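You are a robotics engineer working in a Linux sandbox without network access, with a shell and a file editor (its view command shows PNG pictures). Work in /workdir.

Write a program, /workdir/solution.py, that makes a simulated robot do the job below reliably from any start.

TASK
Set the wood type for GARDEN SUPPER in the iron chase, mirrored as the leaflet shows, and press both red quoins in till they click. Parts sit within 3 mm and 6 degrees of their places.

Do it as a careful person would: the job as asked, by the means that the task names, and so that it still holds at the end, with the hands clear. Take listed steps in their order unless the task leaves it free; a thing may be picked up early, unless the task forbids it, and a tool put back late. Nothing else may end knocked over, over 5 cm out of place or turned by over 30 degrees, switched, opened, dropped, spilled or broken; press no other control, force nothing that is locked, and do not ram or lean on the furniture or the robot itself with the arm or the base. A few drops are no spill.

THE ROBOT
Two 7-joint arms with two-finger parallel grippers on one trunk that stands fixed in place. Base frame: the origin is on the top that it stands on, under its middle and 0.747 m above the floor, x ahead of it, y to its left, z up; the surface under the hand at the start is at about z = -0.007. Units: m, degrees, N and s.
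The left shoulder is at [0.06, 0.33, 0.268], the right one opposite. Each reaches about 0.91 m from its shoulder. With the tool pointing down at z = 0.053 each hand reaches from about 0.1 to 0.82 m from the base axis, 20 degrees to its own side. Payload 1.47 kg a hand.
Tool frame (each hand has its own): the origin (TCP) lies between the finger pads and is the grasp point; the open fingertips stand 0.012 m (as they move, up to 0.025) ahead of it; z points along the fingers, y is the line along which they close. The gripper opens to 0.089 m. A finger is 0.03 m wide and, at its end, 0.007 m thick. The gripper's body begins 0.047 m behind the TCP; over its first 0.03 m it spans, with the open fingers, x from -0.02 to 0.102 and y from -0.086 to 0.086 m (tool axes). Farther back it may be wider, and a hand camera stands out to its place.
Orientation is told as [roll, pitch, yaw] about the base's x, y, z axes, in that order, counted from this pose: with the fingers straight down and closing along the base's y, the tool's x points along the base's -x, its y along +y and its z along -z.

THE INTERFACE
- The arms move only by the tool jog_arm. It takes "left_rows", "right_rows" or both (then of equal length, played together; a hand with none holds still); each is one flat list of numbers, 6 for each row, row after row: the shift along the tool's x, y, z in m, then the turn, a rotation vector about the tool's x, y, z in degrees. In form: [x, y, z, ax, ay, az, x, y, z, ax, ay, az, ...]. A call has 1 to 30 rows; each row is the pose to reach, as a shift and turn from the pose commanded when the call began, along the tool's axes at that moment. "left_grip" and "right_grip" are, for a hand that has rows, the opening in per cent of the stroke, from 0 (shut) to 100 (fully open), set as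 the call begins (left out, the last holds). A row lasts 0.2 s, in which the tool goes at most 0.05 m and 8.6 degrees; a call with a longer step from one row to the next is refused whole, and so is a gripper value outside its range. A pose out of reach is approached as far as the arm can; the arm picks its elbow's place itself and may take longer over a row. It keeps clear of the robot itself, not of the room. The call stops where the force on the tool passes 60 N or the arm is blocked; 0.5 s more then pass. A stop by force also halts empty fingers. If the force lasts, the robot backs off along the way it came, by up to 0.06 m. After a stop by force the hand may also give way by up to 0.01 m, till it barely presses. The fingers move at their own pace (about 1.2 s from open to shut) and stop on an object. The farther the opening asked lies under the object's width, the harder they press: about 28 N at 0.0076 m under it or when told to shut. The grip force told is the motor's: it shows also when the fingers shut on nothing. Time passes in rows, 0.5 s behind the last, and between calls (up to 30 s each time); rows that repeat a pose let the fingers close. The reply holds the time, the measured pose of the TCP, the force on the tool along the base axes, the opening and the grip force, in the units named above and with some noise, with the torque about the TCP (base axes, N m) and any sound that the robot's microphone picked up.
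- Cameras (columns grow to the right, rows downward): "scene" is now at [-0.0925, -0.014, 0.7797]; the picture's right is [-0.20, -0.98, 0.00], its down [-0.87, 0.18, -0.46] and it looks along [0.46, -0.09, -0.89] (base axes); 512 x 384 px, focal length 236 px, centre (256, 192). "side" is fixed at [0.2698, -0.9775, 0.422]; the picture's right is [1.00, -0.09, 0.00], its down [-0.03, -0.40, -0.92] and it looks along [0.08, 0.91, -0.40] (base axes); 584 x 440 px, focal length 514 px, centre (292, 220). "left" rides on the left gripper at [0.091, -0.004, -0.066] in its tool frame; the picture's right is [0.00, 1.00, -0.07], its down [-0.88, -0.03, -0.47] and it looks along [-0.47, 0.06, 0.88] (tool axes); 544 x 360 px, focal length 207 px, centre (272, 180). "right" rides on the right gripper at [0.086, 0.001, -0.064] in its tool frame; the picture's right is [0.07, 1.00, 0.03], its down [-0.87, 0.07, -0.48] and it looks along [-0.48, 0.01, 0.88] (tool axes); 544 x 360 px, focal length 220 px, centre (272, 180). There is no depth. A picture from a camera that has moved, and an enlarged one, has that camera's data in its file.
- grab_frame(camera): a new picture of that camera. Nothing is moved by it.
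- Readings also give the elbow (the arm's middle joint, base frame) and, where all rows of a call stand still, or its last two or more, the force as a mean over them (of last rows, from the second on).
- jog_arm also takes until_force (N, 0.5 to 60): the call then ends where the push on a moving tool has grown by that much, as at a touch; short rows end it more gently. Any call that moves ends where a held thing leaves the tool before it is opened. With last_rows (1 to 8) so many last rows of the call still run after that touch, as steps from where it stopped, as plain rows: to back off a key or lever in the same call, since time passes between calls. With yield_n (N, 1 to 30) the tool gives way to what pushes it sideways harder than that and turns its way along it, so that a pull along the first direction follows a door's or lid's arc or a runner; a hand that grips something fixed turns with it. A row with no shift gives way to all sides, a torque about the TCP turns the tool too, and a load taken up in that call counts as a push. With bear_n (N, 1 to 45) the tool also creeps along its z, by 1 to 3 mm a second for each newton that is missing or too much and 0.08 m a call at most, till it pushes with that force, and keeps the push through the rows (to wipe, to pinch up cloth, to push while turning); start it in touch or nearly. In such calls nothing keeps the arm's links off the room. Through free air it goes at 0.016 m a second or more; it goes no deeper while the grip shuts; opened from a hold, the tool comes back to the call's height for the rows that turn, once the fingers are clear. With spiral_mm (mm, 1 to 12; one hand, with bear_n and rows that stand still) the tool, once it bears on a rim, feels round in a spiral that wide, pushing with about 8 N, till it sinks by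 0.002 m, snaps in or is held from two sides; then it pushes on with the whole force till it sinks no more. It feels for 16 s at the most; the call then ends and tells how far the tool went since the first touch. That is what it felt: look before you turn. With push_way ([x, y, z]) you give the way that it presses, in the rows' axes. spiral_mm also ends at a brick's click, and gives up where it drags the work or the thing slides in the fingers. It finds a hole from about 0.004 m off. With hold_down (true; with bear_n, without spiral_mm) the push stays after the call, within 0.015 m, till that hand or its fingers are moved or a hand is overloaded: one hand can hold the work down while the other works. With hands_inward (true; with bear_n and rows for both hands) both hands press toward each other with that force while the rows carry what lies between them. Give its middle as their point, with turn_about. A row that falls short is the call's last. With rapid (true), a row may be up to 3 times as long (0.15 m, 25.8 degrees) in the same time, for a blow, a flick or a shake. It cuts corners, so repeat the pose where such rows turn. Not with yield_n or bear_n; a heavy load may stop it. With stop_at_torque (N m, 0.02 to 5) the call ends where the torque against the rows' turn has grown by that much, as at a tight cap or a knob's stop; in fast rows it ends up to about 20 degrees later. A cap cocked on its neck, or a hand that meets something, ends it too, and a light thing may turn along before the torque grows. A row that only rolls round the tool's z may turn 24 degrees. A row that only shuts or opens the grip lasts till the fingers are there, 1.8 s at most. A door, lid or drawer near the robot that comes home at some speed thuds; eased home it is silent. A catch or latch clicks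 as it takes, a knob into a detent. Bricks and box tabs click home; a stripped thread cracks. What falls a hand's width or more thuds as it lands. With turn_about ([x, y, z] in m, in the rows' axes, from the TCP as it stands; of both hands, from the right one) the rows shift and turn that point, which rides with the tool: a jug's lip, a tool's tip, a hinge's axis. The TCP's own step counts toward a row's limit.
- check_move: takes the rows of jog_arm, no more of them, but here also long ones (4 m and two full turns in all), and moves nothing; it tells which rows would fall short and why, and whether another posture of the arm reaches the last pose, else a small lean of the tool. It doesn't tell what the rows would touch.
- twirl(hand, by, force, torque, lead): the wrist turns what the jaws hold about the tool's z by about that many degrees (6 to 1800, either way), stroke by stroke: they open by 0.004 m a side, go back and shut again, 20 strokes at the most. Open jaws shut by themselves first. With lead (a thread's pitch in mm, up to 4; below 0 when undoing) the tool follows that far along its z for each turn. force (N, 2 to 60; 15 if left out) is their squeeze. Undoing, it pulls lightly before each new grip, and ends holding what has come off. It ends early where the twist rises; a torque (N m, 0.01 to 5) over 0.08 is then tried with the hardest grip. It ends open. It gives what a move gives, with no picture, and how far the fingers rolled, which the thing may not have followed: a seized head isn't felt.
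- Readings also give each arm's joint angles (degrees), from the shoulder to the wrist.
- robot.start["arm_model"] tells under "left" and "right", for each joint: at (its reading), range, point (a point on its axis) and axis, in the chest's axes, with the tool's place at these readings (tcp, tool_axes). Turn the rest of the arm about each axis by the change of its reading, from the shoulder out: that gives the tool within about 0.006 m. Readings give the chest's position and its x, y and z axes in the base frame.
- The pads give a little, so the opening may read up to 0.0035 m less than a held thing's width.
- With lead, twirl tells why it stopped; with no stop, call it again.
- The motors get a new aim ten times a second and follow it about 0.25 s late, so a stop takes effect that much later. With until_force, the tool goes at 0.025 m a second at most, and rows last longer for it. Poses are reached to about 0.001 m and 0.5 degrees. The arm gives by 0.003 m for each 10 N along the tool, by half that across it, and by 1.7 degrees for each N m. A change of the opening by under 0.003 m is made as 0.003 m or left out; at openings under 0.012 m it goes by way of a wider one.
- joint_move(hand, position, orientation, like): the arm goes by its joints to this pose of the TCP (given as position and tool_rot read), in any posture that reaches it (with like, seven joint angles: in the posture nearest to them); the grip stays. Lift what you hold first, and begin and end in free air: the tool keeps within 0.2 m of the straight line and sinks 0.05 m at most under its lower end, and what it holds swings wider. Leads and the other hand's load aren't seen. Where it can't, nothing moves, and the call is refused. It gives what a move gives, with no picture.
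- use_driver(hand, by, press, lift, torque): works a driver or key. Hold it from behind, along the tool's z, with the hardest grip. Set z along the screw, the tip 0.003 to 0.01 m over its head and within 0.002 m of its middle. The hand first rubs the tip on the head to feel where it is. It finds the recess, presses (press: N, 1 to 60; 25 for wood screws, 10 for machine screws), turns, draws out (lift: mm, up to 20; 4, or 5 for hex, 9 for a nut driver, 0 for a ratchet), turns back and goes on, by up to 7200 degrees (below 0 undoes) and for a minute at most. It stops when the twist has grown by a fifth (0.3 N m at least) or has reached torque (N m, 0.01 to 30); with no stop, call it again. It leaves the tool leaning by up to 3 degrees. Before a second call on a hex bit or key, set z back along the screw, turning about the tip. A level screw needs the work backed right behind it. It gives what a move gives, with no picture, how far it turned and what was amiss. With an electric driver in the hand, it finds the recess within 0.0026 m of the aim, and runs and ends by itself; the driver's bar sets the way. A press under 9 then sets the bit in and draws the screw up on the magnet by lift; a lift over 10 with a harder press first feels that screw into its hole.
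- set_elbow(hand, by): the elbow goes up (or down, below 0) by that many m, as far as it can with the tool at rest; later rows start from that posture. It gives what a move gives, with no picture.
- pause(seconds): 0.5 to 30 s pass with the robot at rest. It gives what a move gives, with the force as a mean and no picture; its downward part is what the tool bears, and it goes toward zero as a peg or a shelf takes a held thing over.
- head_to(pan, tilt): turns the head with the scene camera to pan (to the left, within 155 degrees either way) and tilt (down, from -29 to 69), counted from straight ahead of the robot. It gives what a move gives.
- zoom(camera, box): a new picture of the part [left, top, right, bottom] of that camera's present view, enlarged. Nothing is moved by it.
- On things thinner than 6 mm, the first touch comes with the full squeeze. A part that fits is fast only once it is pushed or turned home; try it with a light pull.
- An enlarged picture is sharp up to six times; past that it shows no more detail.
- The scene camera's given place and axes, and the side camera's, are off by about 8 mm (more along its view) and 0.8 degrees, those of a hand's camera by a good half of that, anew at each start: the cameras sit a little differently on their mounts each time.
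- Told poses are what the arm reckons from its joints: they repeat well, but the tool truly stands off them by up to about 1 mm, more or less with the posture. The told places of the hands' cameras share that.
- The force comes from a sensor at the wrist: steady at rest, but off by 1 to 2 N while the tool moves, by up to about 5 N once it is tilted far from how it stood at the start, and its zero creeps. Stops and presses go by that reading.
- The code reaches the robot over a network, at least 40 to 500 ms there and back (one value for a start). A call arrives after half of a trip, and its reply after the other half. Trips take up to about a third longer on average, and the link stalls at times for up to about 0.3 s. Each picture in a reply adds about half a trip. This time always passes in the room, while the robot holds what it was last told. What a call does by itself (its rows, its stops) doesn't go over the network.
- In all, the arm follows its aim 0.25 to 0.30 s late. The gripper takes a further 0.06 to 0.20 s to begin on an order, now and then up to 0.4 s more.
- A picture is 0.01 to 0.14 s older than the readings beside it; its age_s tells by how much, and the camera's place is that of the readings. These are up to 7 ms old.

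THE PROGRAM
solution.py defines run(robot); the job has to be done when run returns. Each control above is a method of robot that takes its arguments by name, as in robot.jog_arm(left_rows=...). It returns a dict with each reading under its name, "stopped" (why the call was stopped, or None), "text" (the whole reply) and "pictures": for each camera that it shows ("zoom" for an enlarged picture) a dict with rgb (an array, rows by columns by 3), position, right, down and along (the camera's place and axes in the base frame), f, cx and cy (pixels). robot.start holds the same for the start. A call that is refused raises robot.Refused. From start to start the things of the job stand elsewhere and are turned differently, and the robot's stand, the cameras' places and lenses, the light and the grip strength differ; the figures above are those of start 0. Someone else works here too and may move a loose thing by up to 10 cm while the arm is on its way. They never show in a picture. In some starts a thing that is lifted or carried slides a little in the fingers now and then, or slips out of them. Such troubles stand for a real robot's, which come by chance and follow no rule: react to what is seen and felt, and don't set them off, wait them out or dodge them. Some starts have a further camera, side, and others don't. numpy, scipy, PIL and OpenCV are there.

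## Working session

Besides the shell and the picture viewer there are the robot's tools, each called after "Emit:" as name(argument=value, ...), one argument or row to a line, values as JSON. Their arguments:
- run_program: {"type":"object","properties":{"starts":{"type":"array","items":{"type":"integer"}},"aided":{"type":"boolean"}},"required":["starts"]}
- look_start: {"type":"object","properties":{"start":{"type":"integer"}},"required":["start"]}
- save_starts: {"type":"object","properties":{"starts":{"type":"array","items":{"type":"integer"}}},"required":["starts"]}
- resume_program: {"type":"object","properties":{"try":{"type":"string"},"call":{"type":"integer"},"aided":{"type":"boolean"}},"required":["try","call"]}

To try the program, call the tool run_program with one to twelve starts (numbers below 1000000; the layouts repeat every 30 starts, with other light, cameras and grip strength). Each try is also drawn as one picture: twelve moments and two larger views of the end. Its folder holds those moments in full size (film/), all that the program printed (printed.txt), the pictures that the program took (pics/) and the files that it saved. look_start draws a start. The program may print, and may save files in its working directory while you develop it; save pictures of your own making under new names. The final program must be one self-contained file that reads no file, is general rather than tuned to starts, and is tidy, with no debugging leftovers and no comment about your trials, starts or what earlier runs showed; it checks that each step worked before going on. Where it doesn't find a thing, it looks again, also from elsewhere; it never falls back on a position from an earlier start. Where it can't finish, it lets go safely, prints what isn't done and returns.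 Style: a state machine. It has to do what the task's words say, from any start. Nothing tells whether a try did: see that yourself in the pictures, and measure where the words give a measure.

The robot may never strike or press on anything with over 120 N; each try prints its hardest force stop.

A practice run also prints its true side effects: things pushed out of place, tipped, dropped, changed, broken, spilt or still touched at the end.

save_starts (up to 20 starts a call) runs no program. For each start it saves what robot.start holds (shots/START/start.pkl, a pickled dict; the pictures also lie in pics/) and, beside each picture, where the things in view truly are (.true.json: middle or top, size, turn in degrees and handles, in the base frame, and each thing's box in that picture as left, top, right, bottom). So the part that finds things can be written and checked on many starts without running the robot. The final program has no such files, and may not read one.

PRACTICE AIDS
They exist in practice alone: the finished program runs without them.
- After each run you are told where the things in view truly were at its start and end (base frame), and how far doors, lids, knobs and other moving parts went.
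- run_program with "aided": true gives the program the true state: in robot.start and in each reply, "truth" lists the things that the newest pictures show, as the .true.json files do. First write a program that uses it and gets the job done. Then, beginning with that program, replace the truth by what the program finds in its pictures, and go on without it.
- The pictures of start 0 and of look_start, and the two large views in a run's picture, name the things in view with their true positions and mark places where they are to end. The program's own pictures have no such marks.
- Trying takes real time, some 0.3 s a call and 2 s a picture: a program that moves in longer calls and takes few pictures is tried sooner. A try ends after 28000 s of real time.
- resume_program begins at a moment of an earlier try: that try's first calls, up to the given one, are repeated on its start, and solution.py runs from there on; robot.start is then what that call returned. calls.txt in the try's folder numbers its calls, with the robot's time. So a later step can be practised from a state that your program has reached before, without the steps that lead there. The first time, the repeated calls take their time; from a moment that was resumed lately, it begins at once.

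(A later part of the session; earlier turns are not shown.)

```bash
cd /workdir && sed -n 1930,2260p solution.py
```

```text
    # ------------------------------------------------------------ states: handling

    def pick(self):
        """Brings the fingers down round the part, as far as they go, and shuts them."""
        grasp, arm = self.grasp, self.grasp.arm
        tool, above = grasp.tool, grasp.tool @ shift(z=-0.05)
        self.failed_grasps.append((arm, tool))
        if not (self.bench.travel(arm, above) and arm.reaches(tool)):
            return self.plan
        arm.set_opening(grasp.opening)
        if arm.move(tool, step=5 * MM, until_force=4):
            arm.move(arm.aim @ shift(z=-0.5 * MM))
        grasp.grip = grasp.grip @ shift(z=(inv(tool) @ arm.pose)[2, 3])
        if grasp.depth > LEAST_DEPTH / 2 and self.shut_on_part():
            self.failed_grasps.pop()
            return self.lift
        arm.set_opening(grasp.opening)
        arm.move(above)
        arm.set_opening(STROKE)
        return self.inspect

    def shut_on_part(self):
        """Shuts the fingers and returns whether they hold the part well; a strip on its narrow side is taken higher."""
        grasp, arm, half = self.grasp, self.grasp.arm, self.grasp.shape.half
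        if not arm.shut_on(grasp.width):
            return False
        if grasp.shape.kind == "strip" and arm.opening < half[1] + half[2] and arm.pose[2, 2] < -0.99:
            arm.set_opening(grasp.opening)
            arm.move(shift(z=-14 * MM) @ arm.aim, **TOUCH)
            arm.move(shift(z=2 * half[1] - LEAST_DEPTH) @ arm.pose)
            self.grasp = tipping_grasp(grasp)
            return arm.shut_on(self.grasp.width)
        return grasp.rest is not None or arm.opening < grasp.width + 1.5 * MM

    def lift(self):
        arm, self.holding, self.link.slipped = self.grasp.arm, True, False
        self.bench.loose.remove(self.part)
        arm.move(shift(z=0.02) @ arm.aim @ shift(z=-0.025), step=0.015)
        self.check_hold()
        return self.carry if self.grasp.rest is None else self.put_aside

    def carry(self):
        """Brings the part over its slot, and sees how it sits in the fingers and where the chase is."""
        grasp, arm = self.grasp, self.grasp.arm
        arrived = self.bench.travel(arm, self.tool_at(SIDE_GAP, -SIDE_GAP, 0.036), grasp.load)
        self.check_hold()
        if not (arrived and self.measure_grip()):
            self.failed_grasps.append((arm, grasp.tool))
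            return self.put_aside
        before = self.bench.chase
        tracked = self.track_chase(arm)
        self.check_hold()
        if not tracked or apart(before, self.bench.chase) > 0.01:
            self.disturbed = True
            return self.put_aside
        return {"strip": self.set_strip, "quoin": self.set_quoin}.get(self.slot.kind, self.set_block)

    def put_aside(self):
        """Puts the held part down on a free spot, to take it anew from there."""
        bench, grasp, arm, tried = self.bench, self.grasp, self.grasp.arm, []
        if grasp.rest is None:
            grasp.rest = np.eye(4)
        for pose in resting_places(bench, grasp, self.overview):
            if sum(apart(pose, other) < 0.03 for other in tried) > 1:
                continue
            tried.append(pose)
            tool = pose @ grasp.grip
            arrived = bench.travel(arm, shift(z=0.035) @ tool, grasp.load) and arm.reaches(tool)
            self.check_hold()
            if arrived and not arm.move(shift(z=9 * MM) @ tool, **LOWER):
                arm.move(shift(z=-20 * MM) @ tool, **TOUCH)
                self.check_hold()
                self.part = Part(grasp.shape, arm.pose @ inv(grasp.grip), 1.0, grasp.part.faced)
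                bench.loose.append(self.part)
                self.release(RELEASE if grasp.shape.kind == "strip" else 12 * MM)
                return self.inspect
        raise CannotFinish("no free spot to put a part down")

    def recover(self):
        """Looks for a part that has slipped out: under the hand, then farther and farther off, then in the chase."""
        bench, arm, shape = self.bench, self.grasp.arm, self.grasp.shape
        self.holding, self.disturbed = False, True
        under = (arm.pose @ inv(self.grasp.grip))[:2, 3]
        arm.move(shift(z=0.04) @ arm.aim, step=0.01)
        arm.set_opening(STROKE)
        for point in (under, *bench.spots(under)[:6], bench.chase[:2, 3]):
            if self.look_for(shape, point):
                break
        return self.choose

    def set_block(self):
        """Lowers a block beside its place and slides it up to its neighbour; a row's last one slides over the wall."""
        slot, arm = self.slot, self.grasp.arm
        low = max(1.2 * MM, slot.rim + 1 * MM - self.fingertips()[:, 2].min())
        height = self.bench.chase_shape.height + 2.5 * MM if slot.ends_row else low
        gap = -SIDE_GAP if slot.row else -2 * MM
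        neighbour = self.bench.slots[self.bench.slots.index(slot) - 1]
        beside = SIDE_GAP + (max(0, (neighbour.filled - neighbour.pose)[0, 3]) if slot.column else 0)
        if not self.lower(beside, gap, height):
            return self.back_out
        x = self.slide_left(gap, max(height, self.held_offset()[2] + 0.3 * MM))
        for ease in (0.9 * MM, 0.2 * MM, 1.6 * MM):
            arm.move(self.tool_at(x + ease * (1 if slot.ends_row else 0.5), gap, height))
            if not slot.ends_row or self.lower(x + ease, gap, low):
                return self.leave_part()
        return self.back_out

    def set_strip(self):
        """Dips one end of a strip in and up to the wall, then lowers the other, a finger's room off the row."""
        slot, arm, wall = self.slot, self.grasp.arm, self.bench.chase_shape.height
        by_wall = slot.row == len(ROWS) - 2
        gap = -16.3 * MM * self.bench.scale if by_wall else -RIB_THICKNESS - 2 * SIDE_GAP
        low = wall + 0.8 * MM - self.fingertips()[:, 2].min() if by_wall else 1 * MM
        if not self.lower(2 * SIDE_GAP, gap, wall, pitch=-5):
            return self.back_out
        x = self.slide_left(gap, wall, pitch=-5, doubt=4 * MM)
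        for ease in (1.1 * MM, 0.4 * MM, 1.8 * MM):
            arm.move(self.tool_at(x + ease, gap, wall, -5))
            stopped = arm.move(self.tool_at(x + ease, gap, max(low, 4 * MM)), self.tool_at(x + ease, gap, low), **TOUCH)
            self.check_hold()
            if not stopped or self.held_offset()[2] < wall - 3.5 * MM:
                return self.leave_part()
        return self.back_out

    def set_quoin(self):
        """Lowers a quoin between the last strip and the wall, and pushes it as hard as the grip allows."""
        arm = self.grasp.arm
        for y in np.array([0.6, -0.3, 1.5, -1.2, 2.4]) * MM:
            arm.move(self.tool_at(0, y, self.slot.rim + 4 * MM), **LOWER)
            if self.lower(0, y, 4 * MM):
                break
            arm.move(shift(z=3 * MM) @ arm.aim)
        else:
            return self.back_out
        heard = len(self.link.sounds)
        arm.move(self.tool_at(0, y, -8 * MM), step=1 * MM, until_force=14)
        arm.move(shift(z=-0.5 * MM) @ arm.pose)
        state = self.leave_part()
        self.slot.clicked = self.clicked_since(heard)
        return state

    def back_out(self):
        """Lifts a part that would not go in."""
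        arm, self.disturbed = self.grasp.arm, True
        arm.move(shift(z=0.035) @ arm.aim, step=0.01)
        self.check_hold()
        return self.put_aside

    def check_part(self):
        """Sees that the part stands where it was left."""
        slot, bench = self.slot, self.bench
        around = slot.shape.bounds.grown(0.015).moved(bench.chase @ slot.filled)
        view = bench.at_work[0].camera.close_up(around.corners())
        if not self.stands(slot, [view], slot.filled):
            self.take_back(slot)
            return self.inspect
        if slot.kind == "quoin":
            return self.choose if slot.clicked else self.press_quoin
        if slot.kind == "strip":
            return self.close_up_row
        return self.check_forme if slot.ends_row else self.choose

    def check_forme(self):
        """Sees where the set blocks are. Any that have slid are pushed back; from a lost one on, all is set anew."""
        bench, filled, front = self.bench, self.bench.filled(), self.bench.front_row()
        views = self.views_of(*bench.slots)
        lost = [slot for slot in filled if slot.shape.relief and not self.find_in_lane(slot, views)]
        bench.drag_strips()
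        bench.loose = [part for part in bench.loose if bench.has_room_for(part)]
        self.disturbed = False
        if not filled or bench.strays() or front[0].kind == "quoin":
            return self.choose
        slid = min(slot.lag for slot in filled) < -2 * SIDE_GAP
        pushes_askew = front[0].row > 0 and front[-1].pose[0, 3] + front[-1].shape.half[0] < 10 * MM
        if lost or (slid and pushes_askew):
            for slot in filled[filled.index((lost or front)[0]):]:
                self.take_back(slot)
            return self.choose
        if front[0].kind == "strip":
            front[0].filled = shift(y=-bench.room_left()) @ front[0].pose
        last_letters = front[-1].ends_row and front[0].row == len(ROWS) - 3
        return self.close_up_row if slid or last_letters or front[0].kind == "strip" else self.choose

    def close_up_row(self):
        """Pushes the newest row, and all behind it, up to the far wall, and feels and sees that it is there."""
        bench = self.bench
        row = loose = bench.front_row()
        count = 2 if row[0].kind in LETTER_WIDTHS else 1
        for _ in range(3):
            arm = bench.at_work[0]
            groups = [row[k:k + count] for k in range(0, len(row), count)]
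            groups = [group for group in groups if set(group) & set(loose)]
            short = [slot for group in groups if not self.push(arm, group) for slot in group]
            arm.set_opening(STROKE)
            for slot in () if short else bench.filled()[:-len(row)]:
                slot.filled = slot.pose
            views = self.views_of(*row)
            loose = [slot for slot in row
                     if (slot in short and slot.kind == "strip") or not self.stands(slot, views, slot.pose)]
            if not loose:
                return self.choose
        for slot in row[row.index(loose[0]):]:
            self.take_back(slot)
        return self.choose

    def press_quoin(self):
        """Presses on the quoin with the shut fingers till it clicks."""
        slot, arm = self.slot, self.bench.at_work[0]
        for force in (25, 40, 48):
            heard, top = len(self.link.sounds), apply(slot.pose, (0, -2 * MM, slot.shape.half[2]))
            tool = self.point_at(arm, top + (0, 0, 12 * MM))
            arm.move(shift(z=-16 * MM) @ tool, **TOUCH)
            arm.move(shift(z=-22 * MM) @ arm.aim, step=1 * MM, until_force=force)
            arm.move(shift(z=0.03) @ tool, step=0.01)
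            if self.clicked_since(heard):
                slot.clicked = True
                break
        arm.set_opening(STROKE)
        if slot.clicked:
            return self.choose
        self.take_back(slot)
        return self.plan

    def review(self):
        """Looks over the finished forme."""
        for row in range(len(ROWS)):
            slots = [slot for slot in self.bench.slots if slot.row == row]
            views = self.views_of(*slots)
            for slot in slots:
                if not self.stands(slot, views, slot.pose):
                    slot.filled = None
        return None

    # ------------------------------------------------------------ looking

    def spot_chase(self):
        """The chase's rough pose, from the scene camera."""
        level = self.bench.table + 3 * MM
        for x, y in itertools.product((0.32, 0.2, 0.45), (0, -0.15, 0.15, -0.3, 0.3)):
            view = self.scene.close_up(Box(shift(x, y), (0.18, 0.22, 0)).corners())
            pose = find_chase(view, self.bench.chase_shape, level, self.bench.contents())
            if pose is not None:
                return placed(levelled(pose), view.on_level(view.project(pose[:3, 3]), level))
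        raise CannotFinish("the chase was not found")

    def calibrate_hand(self, arm):
        """Sets the mount of a hand's camera and the chase's pose from views of the chase; returns its size."""
        bench = self.bench
        for _ in range(3):
            views = []
            for yaw, height, lean, aside in CALIBRATION_VIEWS:
                pose = turn(z=yaw_of(bench.chase) + 90 + yaw) @ DOWN @ turn(y=lean)
                camera = pose @ arm.camera.on_carrier
                eye = bench.chase[:3, 3] + camera[:3, 2] * (0.7, 0.7, 1) * height / camera[2, 2] + pose[:3, 1] * aside
                pose = placed(pose, eye - camera[:3, 3])
                if bench.clearance(pose, hand_spheres(arm.opening), bench.fixtures) > 0.03 and bench.travel(arm, pose):
                    views.append(arm.camera.close_up(Box(bench.chase, (0.115, 0.115, 0.01)).corners()))
            found = calibrate(views, bench.chase_shape, bench.chase[2, 3])
            if found and found[2] > 0.7:
                bench.chase, size, _, arm.camera.mount = found
                return size
            bench.park_all()
            bench.chase = self.spot_chase()
        raise CannotFinish(f"the {arm.name} camera does not show the chase clearly")

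    def calibrate_scene(self):
        bench = self.bench
        view = self.scene.close_up(Box(bench.chase, (0.13, 0.13, 0)).corners())
        seen = find_chase(view, bench.chase_shape, bench.chase[2, 3])
        if seen is not None:
            view.mount = inv(view.told) @ shift(*(bench.chase - seen)[:3, 3]) @ view.told
            fit_edges([view], bench.chase_shape, bench.chase, 3 * MM, (0, 0, 0, 0, 0, 0.2, 0, 8, 8, 12, 0.8, 0.8, 0.8))
            self.scene.mount = view.mount

    def track_chase(self, arm):
        """Updates the chase's pose from a hand's camera, in doubt from higher up; returns whether it was seen."""
        bench, load, start = self.bench, self.grasp.load if self.holding else None, inv(self.bench.chase) @ arm.aim

        def fitted(method, margin):
            view = arm.camera.close_up(bench.chase_shape.bounds.grown((margin, margin, 0)).moved(bench.chase).corners())
            view.screens += [load.grown(2 * MM).moved(arm.pose)] if load else []
            return method(view, bench.chase_shape, bench.chase, bench.contents())

        pose, share = fitted(follow_chase, 0.015)
        high = placed(levelled(arm.aim @ DOWN) @ DOWN, bench.chase[:3, 3] + (0, 0, 0.2))
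        raised = share < 0.82 and bench.travel(arm, high, load)
        if raised:
            found, share = fitted(search_chase, 0.08)
            pose = pose if apart(pose, found) < 1.5 * MM else found
        if share < 0.5:
            return False
        bench.chase = levelled(pose)
        return not (raised and load) or bench.travel(arm, bench.chase @ start, load)

    def note(self, parts):
        """Enters sightings of loose parts in place of older ones; returns those that can be real."""
        bench = self.bench
        parts = [part for part in parts if bench.has_room_for(part)]
        bench.loose = parts + [old for old in bench.loose if not any(old.coincides(new) for new in parts)]
        return parts

    def note_glimpses(self, parts):
        """Enters sightings from a single view, but not the chase's seats or what has twice proved false."""
        bench = self.bench
        seats = Box(bench.chase @ shift(y=SEAT[1] * bench.scale), (0.06, 0.025, 1))
        return self.note([part for part in parts if (part.shape.relief or seats.distance(part.pose[:3, 3]) > 0) and sum(
            part.kind == other.kind and apart(part.pose, other.pose) < 0.015 for other in self.false_sightings) < 2])

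    def survey(self):
        """Looks over the whole bench with the scene camera."""
        bench, parts = self.bench, []
        bench.park_all()
        self.overview = self.scene.close_up(Box(shift(0.33), (0.22, 0.5, 0)).corners())
        for x, y in itertools.product((0.07, 0.27, 0.48), (0.4, 0.16, -0.08, -0.32, -0.54)):
            view = self.scene.close_up(Box(shift(x, y), (0.135, 0.17, 0)).corners())
            parts += find_parts([view], bench.table, bench.scale)
        self.false_sightings = []
        self.note_glimpses(distinct(parts))

    def ways_to_search(self):
        """First what the arms hide from the scene camera, then that camera again, then all the bench by hand."""
        hidden = [arm.shoulder[:2] + (x, y * arm.side)
                  for x, y in ((0.14, 0), (0.1, 0.15), (0.04, -0.14)) for arm in self.arms]
        everywhere = self.bench.spots(self.bench.chase[:2, 3])
        for point in filter(self.bench.covers, hidden):
            yield partial(self.look_around, point)
        yield self.survey
        for point in everywhere:
            yield partial(self.look_around, point)
        for point in everywhere if self.slot.shape.relief else ():
```

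```bash
cd /workdir && sed -n 2260,2540p solution.py
```

```text
        for point in everywhere if self.slot.shape.relief else ():
            yield partial(self.look_for_tumbled, self.slot.shape, shift(*point), 0.095)

    def look_around(self, point):
        """Looks down on the surroundings of a point with a hand's camera; returns the sightings that are new."""
        bench, known = self.bench, self.bench.loose
        spot = Box(shift(*point[:2], bench.table), (0.02, 0.02, 0))
        view = bench.look(bench.arms_for(spot.pose[:3, 3]), spot, (0, 0, 0.28), 0.15)
        found = find_parts([view], bench.table, bench.scale) if view else []
        return [part for part in self.note_glimpses([part for part in found if part.credible])
                if not any(old.kind == part.kind and old.credible and old.coincides(part) for old in known)]

    def view_pair(self, box, margin):
        """Two close-ups of a box, from either side of its x axis."""
        across, arms = levelled(box.pose)[:3, 1] * 0.06, self.bench.arms_for(box.pose[:3, 3])
        sides = sorted((across, -across), key=lambda way: norm(box.pose[:3, 3] + way - arms[0].pose[:3, 3]))
        views = [self.bench.look(arms, box, way + (0, 0, 0.17), margin) for way in sides]
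        return [view for view in views if view]

    def look_closely(self, expected):
        """The part at a sighting, or where it has gone from there; None if there is none."""
        part = self.look_at(expected)
        if part is None and expected.credible:
            return self.look_for(expected.shape, expected.pose[:2, 3])
        return part

    def look_at(self, expected):
        """The part at a sighting, as close views show it; None if nothing is there."""
        bench = self.bench
        bench.loose = [part for part in bench.loose if part is not expected]
        if expected.shape.relief and expected.pose[2, 2] < 0.8:
            return self.look_for_tumbled(expected.shape, expected.pose @ resting_frames(expected.pose)[0], 0.02)
        views = self.view_pair(expected.box, 0.04)
        strips = [expected.pose] * (expected.kind == "strip")
        for ground in self.grounds_near(expected.pose) if len(views) == 2 else ():
            seen = self.note([part for part in find_parts(views, ground, bench.scale, strips) if part.score > 0.6])
            near = [part for part in seen
                    if apart(part.pose, expected.pose) < (0.05 if part.kind == expected.kind else 0.012)]
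            if near:
                return self.turn_up(min(near, key=lambda part: apart(part.pose, expected.pose)))
        self.false_sightings.append(expected)
        return None

    def look_for(self, shape, point):
        """A part of that shape near a point where none was known, as close views show it; or None."""
        for part in sorted(self.look_around(point), key=lambda part: -part.score):
            found = part.kind == shape.kind and self.look_at(part)
            if found:
                return found
        return self.look_for_tumbled(shape, shift(*point), 0.095) if shape.relief else None

    def grounds_near(self, pose, radius=0.02):
        """The levels on which a part that near to a pose can lie."""
        bench = self.bench
        near = bench.chase_shape.bounds.moved(bench.chase).distance(pose[:3, 3]) < radius
        return [bench.table] + [bench.chase[2, 3] + height for height in (0, 10 * MM, 20 * MM)] * int(near)

    def side_views(self, pose, margin):
        """Slanting views of a place from four sides."""
        spot = Box(levelled(pose), (0.02, 0.02, 0))
        for quarter in range(4):
            way = apply(turn(z=yaw_of(pose) + 90 + 90 * quarter), (0.13, 0, 0.15))
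            view = self.bench.look(self.bench.arms_for(pose[:3, 3]), spot, way, margin)
            if view:
                yield view

    def turn_up(self, part):
        """Settles on which face a quoin lies, and squares up a part that is all but level."""
        if part.kind == "quoin" and not part.faced:
            faces = [part.pose @ turn(x=angle) for angle in (0, 90, 180, 270)]
            views = list(self.side_views(part.pose, 0.04))
            seen = best_of(fit_part(views, part.shape, face, 2.5 * MM, (3, 3, 3, 5, 5, 5))
                           for face in faces if any(stripe_seen(view, part.shape, face) for view in views))
            part.pose, part.faced = (seen.pose, True) if seen else (min(faces, key=lambda face: face[2, 2]), False)
        frame = resting_frames(part.pose)[0]
        lying = part.box.reframed(frame)
        if 2 * abs(lying.pose[2, :2]) @ lying.half[:2] < 4.2 * MM:
            part.pose = levelled(part.pose @ frame) @ inv(frame)
        return part

    def look_for_tumbled(self, shape, pose, radius):
        """A block that lies on any face that near to a pose, or None; a doubtful find is looked at from other sides."""
        bench = self.bench
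        for _ in range(2):
            pose = placed(pose, (*pose[:2, 3], bench.table + 0.012))
            views = list(self.side_views(pose, radius + 0.02))
            grounds = sorted({*self.grounds_near(pose, radius), bench.table + 6 * MM, bench.table + 14 * MM})
            part = len(views) > 1 and find_tumbled(views, shape, pose[:2, 3], radius, grounds, bench.things()[1:])
            if not part or part.score < 0.58:
                break
            if part.credible:
                return next(map(self.turn_up, self.note([part])), None)
            pose, radius = placed(turn(z=yaw_of(pose) + 45), part.pose[:3, 3]), 0.03
        return None

    def views_of(self, *slots):
        """Two close-ups of these slots; the chase's pose is brought up to date."""
        corners = np.vstack([slot.shape.bounds.moved(pose).corners()
                             for slot in slots for pose in (slot.pose, slot.filled) if pose is not None])
        views = self.view_pair(Box.between(corners.min(axis=0), corners.max(axis=0)).moved(self.bench.chase), 0.012)
        if views and not self.track_chase(self.bench.at_work[0]) and self.disturbed:
            self.bench.park_all()
            self.bench.chase = self.spot_chase()
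        return views

    def find_in_lane(self, slot, views):
        """Whether a set block stands where it was, or has only slid to or from the seats; its place is noted."""
        if self.sits(slot, views, slot.filled):
            return True
        offsets = grid(np.arange(-3, 4, 1.5) * MM, np.arange(2 * MM, -self.bench.room_left() - 0.01, -1.5 * MM))
        guess = max((shift(*offset) @ slot.pose for offset in offsets),
                    key=lambda pose: sum(glyph_match(view, slot.shape, self.bench.chase @ pose) for view in views))
        return self.sits(slot, views, guess) or self.sits(slot, self.views_of(slot), slot.filled)

    def stands(self, slot, views, where):
        """Whether these views, or else new ones, show a slot's part at that pose in the chase."""
        return self.sits(slot, views, where) or self.sits(slot, self.views_of(slot), where)

    def sits(self, slot, views, where):
        """Whether the views show a slot's part at that pose in the chase; if so, its place is noted."""
        if not views:
            return False
        bench, is_strip = self.bench, slot.kind == "strip"
        fit = partial(fit_part, [view.told_from(bench.chase) for view in views], slot.shape, reach=2.5 * MM,
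                      loose=(3, 3, 2, 0 if is_strip else 2, 2, 4) if len(views) > 1 else (3, 3, 0, 0, 0, 4),
                      screens=[box.grown(-0.5 * MM) for box in bench.chase_shape.walls + bench.contents(without=slot)])
        rival = fit(shift(y=-5 * MM) @ where).score - 0.15 if is_strip else 0
        for guess in (where, shift(-1.5 * MM, 1.5 * MM) @ where):
            seen = fit(guess)
            roll, pitch, yaw = rotvec(inv(where) @ seen.pose)
            near = abs(seen.pose - where)[:3, 3].max() < 3 * MM and abs(yaw) < 6 and np.hypot(roll, pitch) < 9
            if near and seen.score > max(rival, 0.6 if slot.shape.relief else 0.4):
                slot.filled = placed(where, (*seen.pose[:2, 3], where[2, 3]))
                return True
        return False

    def measure_grip(self):
        """Sees how the part sits in the fingers; returns whether it can be set from that grip."""
        grasp, arm, slot = self.grasp, self.grasp.arm, self.slot
        view = arm.camera.close_up(grasp.load.grown(0.012).moved(arm.pose).corners()).told_from(arm.pose)
        meant, fits = inv(grasp.grip), []
        for x, z, pitch in sorted(grid((0, -4, 4, -8, 8), (0, -3, 3), (0, -8, 8)), key=norm):
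            guess = shift(x * MM, 0, z * MM + 0.02) @ turn(y=pitch) @ shift(z=-0.02) @ meant
            fits.append(fit_part([view], grasp.shape, guess, 3 * MM, (4, 1, 3, 1, 6, 1)))
            if fits[-1].score > 0.78:
                break
        seen = max(fits, key=lambda fit: fit.score - 0.012 * norm((fit.pose - meant)[:3, 3]) / MM)
        if seen.score < 0.5:
            return False
        grasp.grip = inv(seen.pose)
        tips = self.fingertips()
        overhang = slot.column > 0 and slot.shape.relief and tips[:, 0].min() < 0.5 * MM - slot.shape.half[0]
        too_deep = tips[:, 2].min() < slot.rim - {"strip": 6.5 * MM, "quoin": 2 * MM}.get(slot.kind, 2.5 * MM)
        return not overhang and not too_deep and grasp.grip[2, 2] < -np.cos(np.radians(10))

    # ------------------------------------------------------------ moving in the chase

    def tool_at(self, x, y, z, pitch=0.0):
        """The tool's pose that holds the part that far off its slot."""
        return self.bench.chase @ shift(x, y, z) @ self.slot.pose @ turn(y=pitch) @ self.grasp.grip

    def held_offset(self):
        """How far the held part is off its slot."""
        return (inv(self.bench.chase) @ self.grasp.arm.pose @ inv(self.grasp.grip) - self.slot.pose)[:3, 3]

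    def fingertips(self):
        """The corners of the fingertips, from the middle of the held part's foot."""
        return self.grasp.fingertips + (0, 0, self.grasp.shape.half[2])

    def check_hold(self):
        arm = self.grasp.arm
        if self.link.slipped or not arm.squeezes or arm.opening < self.grasp.width - 4 * MM:
            raise Slipped

    def lower(self, x, y, z, pitch=0.0):
        """Lowers the held part straight down to that offset from its slot; returns whether it got there."""
        arm = self.grasp.arm
        arm.move(self.tool_at(x, y, self.held_offset()[2], pitch), self.tool_at(x, y, z, pitch), **LOWER)
        self.check_hold()
        return self.held_offset()[2] < z + 2.5 * MM

    def slide_left(self, y, z, pitch=0.0, doubt=1.5 * MM):
        """Slides the held part left till it touches, once more and higher if that comes early; returns its offset."""
        arm = self.grasp.arm
        for lift in (0, 1.2 * MM):
            if lift:
                arm.move(self.tool_at(self.held_offset()[0] + 1 * MM, y, z + lift, pitch))
            arm.move(self.tool_at(-4 * MM - doubt, y, z + lift, pitch), **TOUCH)
            self.check_hold()
            if self.held_offset()[0] < doubt:
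                break
        return self.held_offset()[0]

    def release(self, by):
        """Opens the fingers by that much and draws the hand back."""
        arm, self.holding = self.grasp.arm, False
        arm.set_opening(arm.opening + by)
        arm.move(arm.aim @ shift(z=-0.02), shift(z=0.02) @ arm.aim @ shift(z=-0.03), step=0.008)
        arm.set_opening(STROKE)

    def leave_part(self):
        x, y, _ = self.held_offset()
        self.slot.filled = shift(max(x, -2 * MM), y) @ self.slot.pose
        self.release(RELEASE)
        return self.check_part

    def take_back(self, slot):
        """Counts a slot's part as loose again."""
        self.part = Part(slot.shape, self.bench.chase @ slot.filled, 1.0)
        self.bench.loose.append(self.part)
        slot.filled, self.disturbed = None, True

    def point_at(self, arm, point):
        """Brings the shut fingertips over a point of the chase, broad side to the rows; returns the pose there."""
        poses = [self.bench.chase @ shift(*point) @ turn(z=yaw) @ DOWN @ shift(z=-tip_length(2 * MM))
                 for yaw in (0, 180)]
        if arm.opening > 5 * MM:
            arm.set_opening(2 * MM)
        for pose in sorted(poses, key=lambda pose: angle_between(pose, arm.pose)):
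            if self.bench.travel(arm, placed(pose, (*pose[:2, 3], self.bench.chase[2, 3] + 0.06))):
                return pose
        raise CannotFinish("the hand does not get over the chase")

    def push(self, arm, slots):
        """Pushes these slots' parts away from the seats with a fingertip; returns whether they went all the way."""
        way, middle = self.bench.chase[:3, 1], slots[0].pose[1, 3]
        behind = slots[0].shape.half[1] + (SHUT_TIP if slots[0].kind == "strip" else RIB_THICKNESS)
        widest = self.bench.chase_shape.inner[0] - FINGER_HALF_WIDTH - 3 * MM
        x = np.clip(np.mean([slot.filled[0, 3] for slot in slots]), -widest, widest)
        start = min(slot.filled[1, 3] for slot in slots) - 6 * MM
        tool = self.point_at(arm, (x, start - behind, 7 * MM))
        if arm.move(shift(z=7 * MM) @ tool, **LOWER) or arm.move(tool, step=1 * MM, until_force=1.5):
            arm.move(shift(z=0.4 * MM) @ arm.aim)
        home = shift(*way * (middle - start)) @ arm.aim
        for _ in range(2):
            if not arm.move(shift(*way * -3 * MM) @ home, step=2 * MM, until_force=5):
                break
        arm.move(shift(*way * 3 * MM) @ home, **TOUCH)
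        arrived = (home - arm.pose)[:3, 3] @ way < 4 * MM
        arm.move(shift(*way * -5 * MM) @ arm.aim, step=2 * MM)
        arm.move(shift(z=0.04) @ arm.aim, step=0.01)
        return arrived

    def clicked_since(self, count):
        """Whether the last telling sound since so many were heard was a catch taking."""
        telling = re.findall("snap|click|pop", " ".join(self.link.sounds[count:]))
        return bool(telling) and telling[-1] != "pop"

    # ------------------------------------------------------------ ending

    def let_go(self):
        """Puts down what is held."""
        if self.holding:
            try:
                self.put_aside()
            except Slipped:
                pass
            except CannotFinish:
                self.grasp.arm.move(shift(z=-0.15) @ self.grasp.arm.aim, **LOWER)
                self.release(RELEASE)

    def report(self):
        slots = self.bench.slots
        undone = [f"{slot} is not in its place" for slot in slots if slot.filled is None]
        undone += [f"{slot} has not clicked" for slot in slots if slot.kind == "quoin" and not slot.clicked]
        if undone or not slots:
            print("Not done: " + ("; ".join(undone) or "no type is set"))
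        else:
            print("Done: the type is set and both quoins have clicked.")


def run(robot):
    Job(robot).run()
```

```bash
cd /workdir && python3 - <<'E'
p='src/a_base.py'
s=open(p).read()
doc='''"""Sets the wood type for GARDEN SUPPER in the chase, mirrored, and presses both quoins in.

The scene camera finds the chase and the parts, and the hands' cameras measure them by fitting their outlines.
Each part is lowered beside its place and slid home by touch, row by row from the far wall. `Job` is the state machine.
"""

'''
if not s.startswith('"""'):
    open(p,'w').write(doc+s)
E
sh build.sh && cp dev/sol.py solution.py && head -8 solution.py && tail -4 solution.py && awk 'length>120' solution.py | wc -l && python3 -c "import ast;ast.parse(open('solution.py').read());import solution" && md5sum solution.py && cp solution.py /tmp/solution_final1.py
```

```text
"""Sets the wood type for GARDEN SUPPER in the chase, mirrored, and presses both quoins in.

The scene camera finds the chase and the parts, and the hands' cameras measure them by fitting their outlines.
Each part is lowered beside its place and slid home by touch, row by row from the far wall. `Job` is the state machine.
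"""

import copy
import itertools


def run(robot):
    Job(robot).run()
0
63cf694ebdd7c571e86b26d016af4373  solution.py
```

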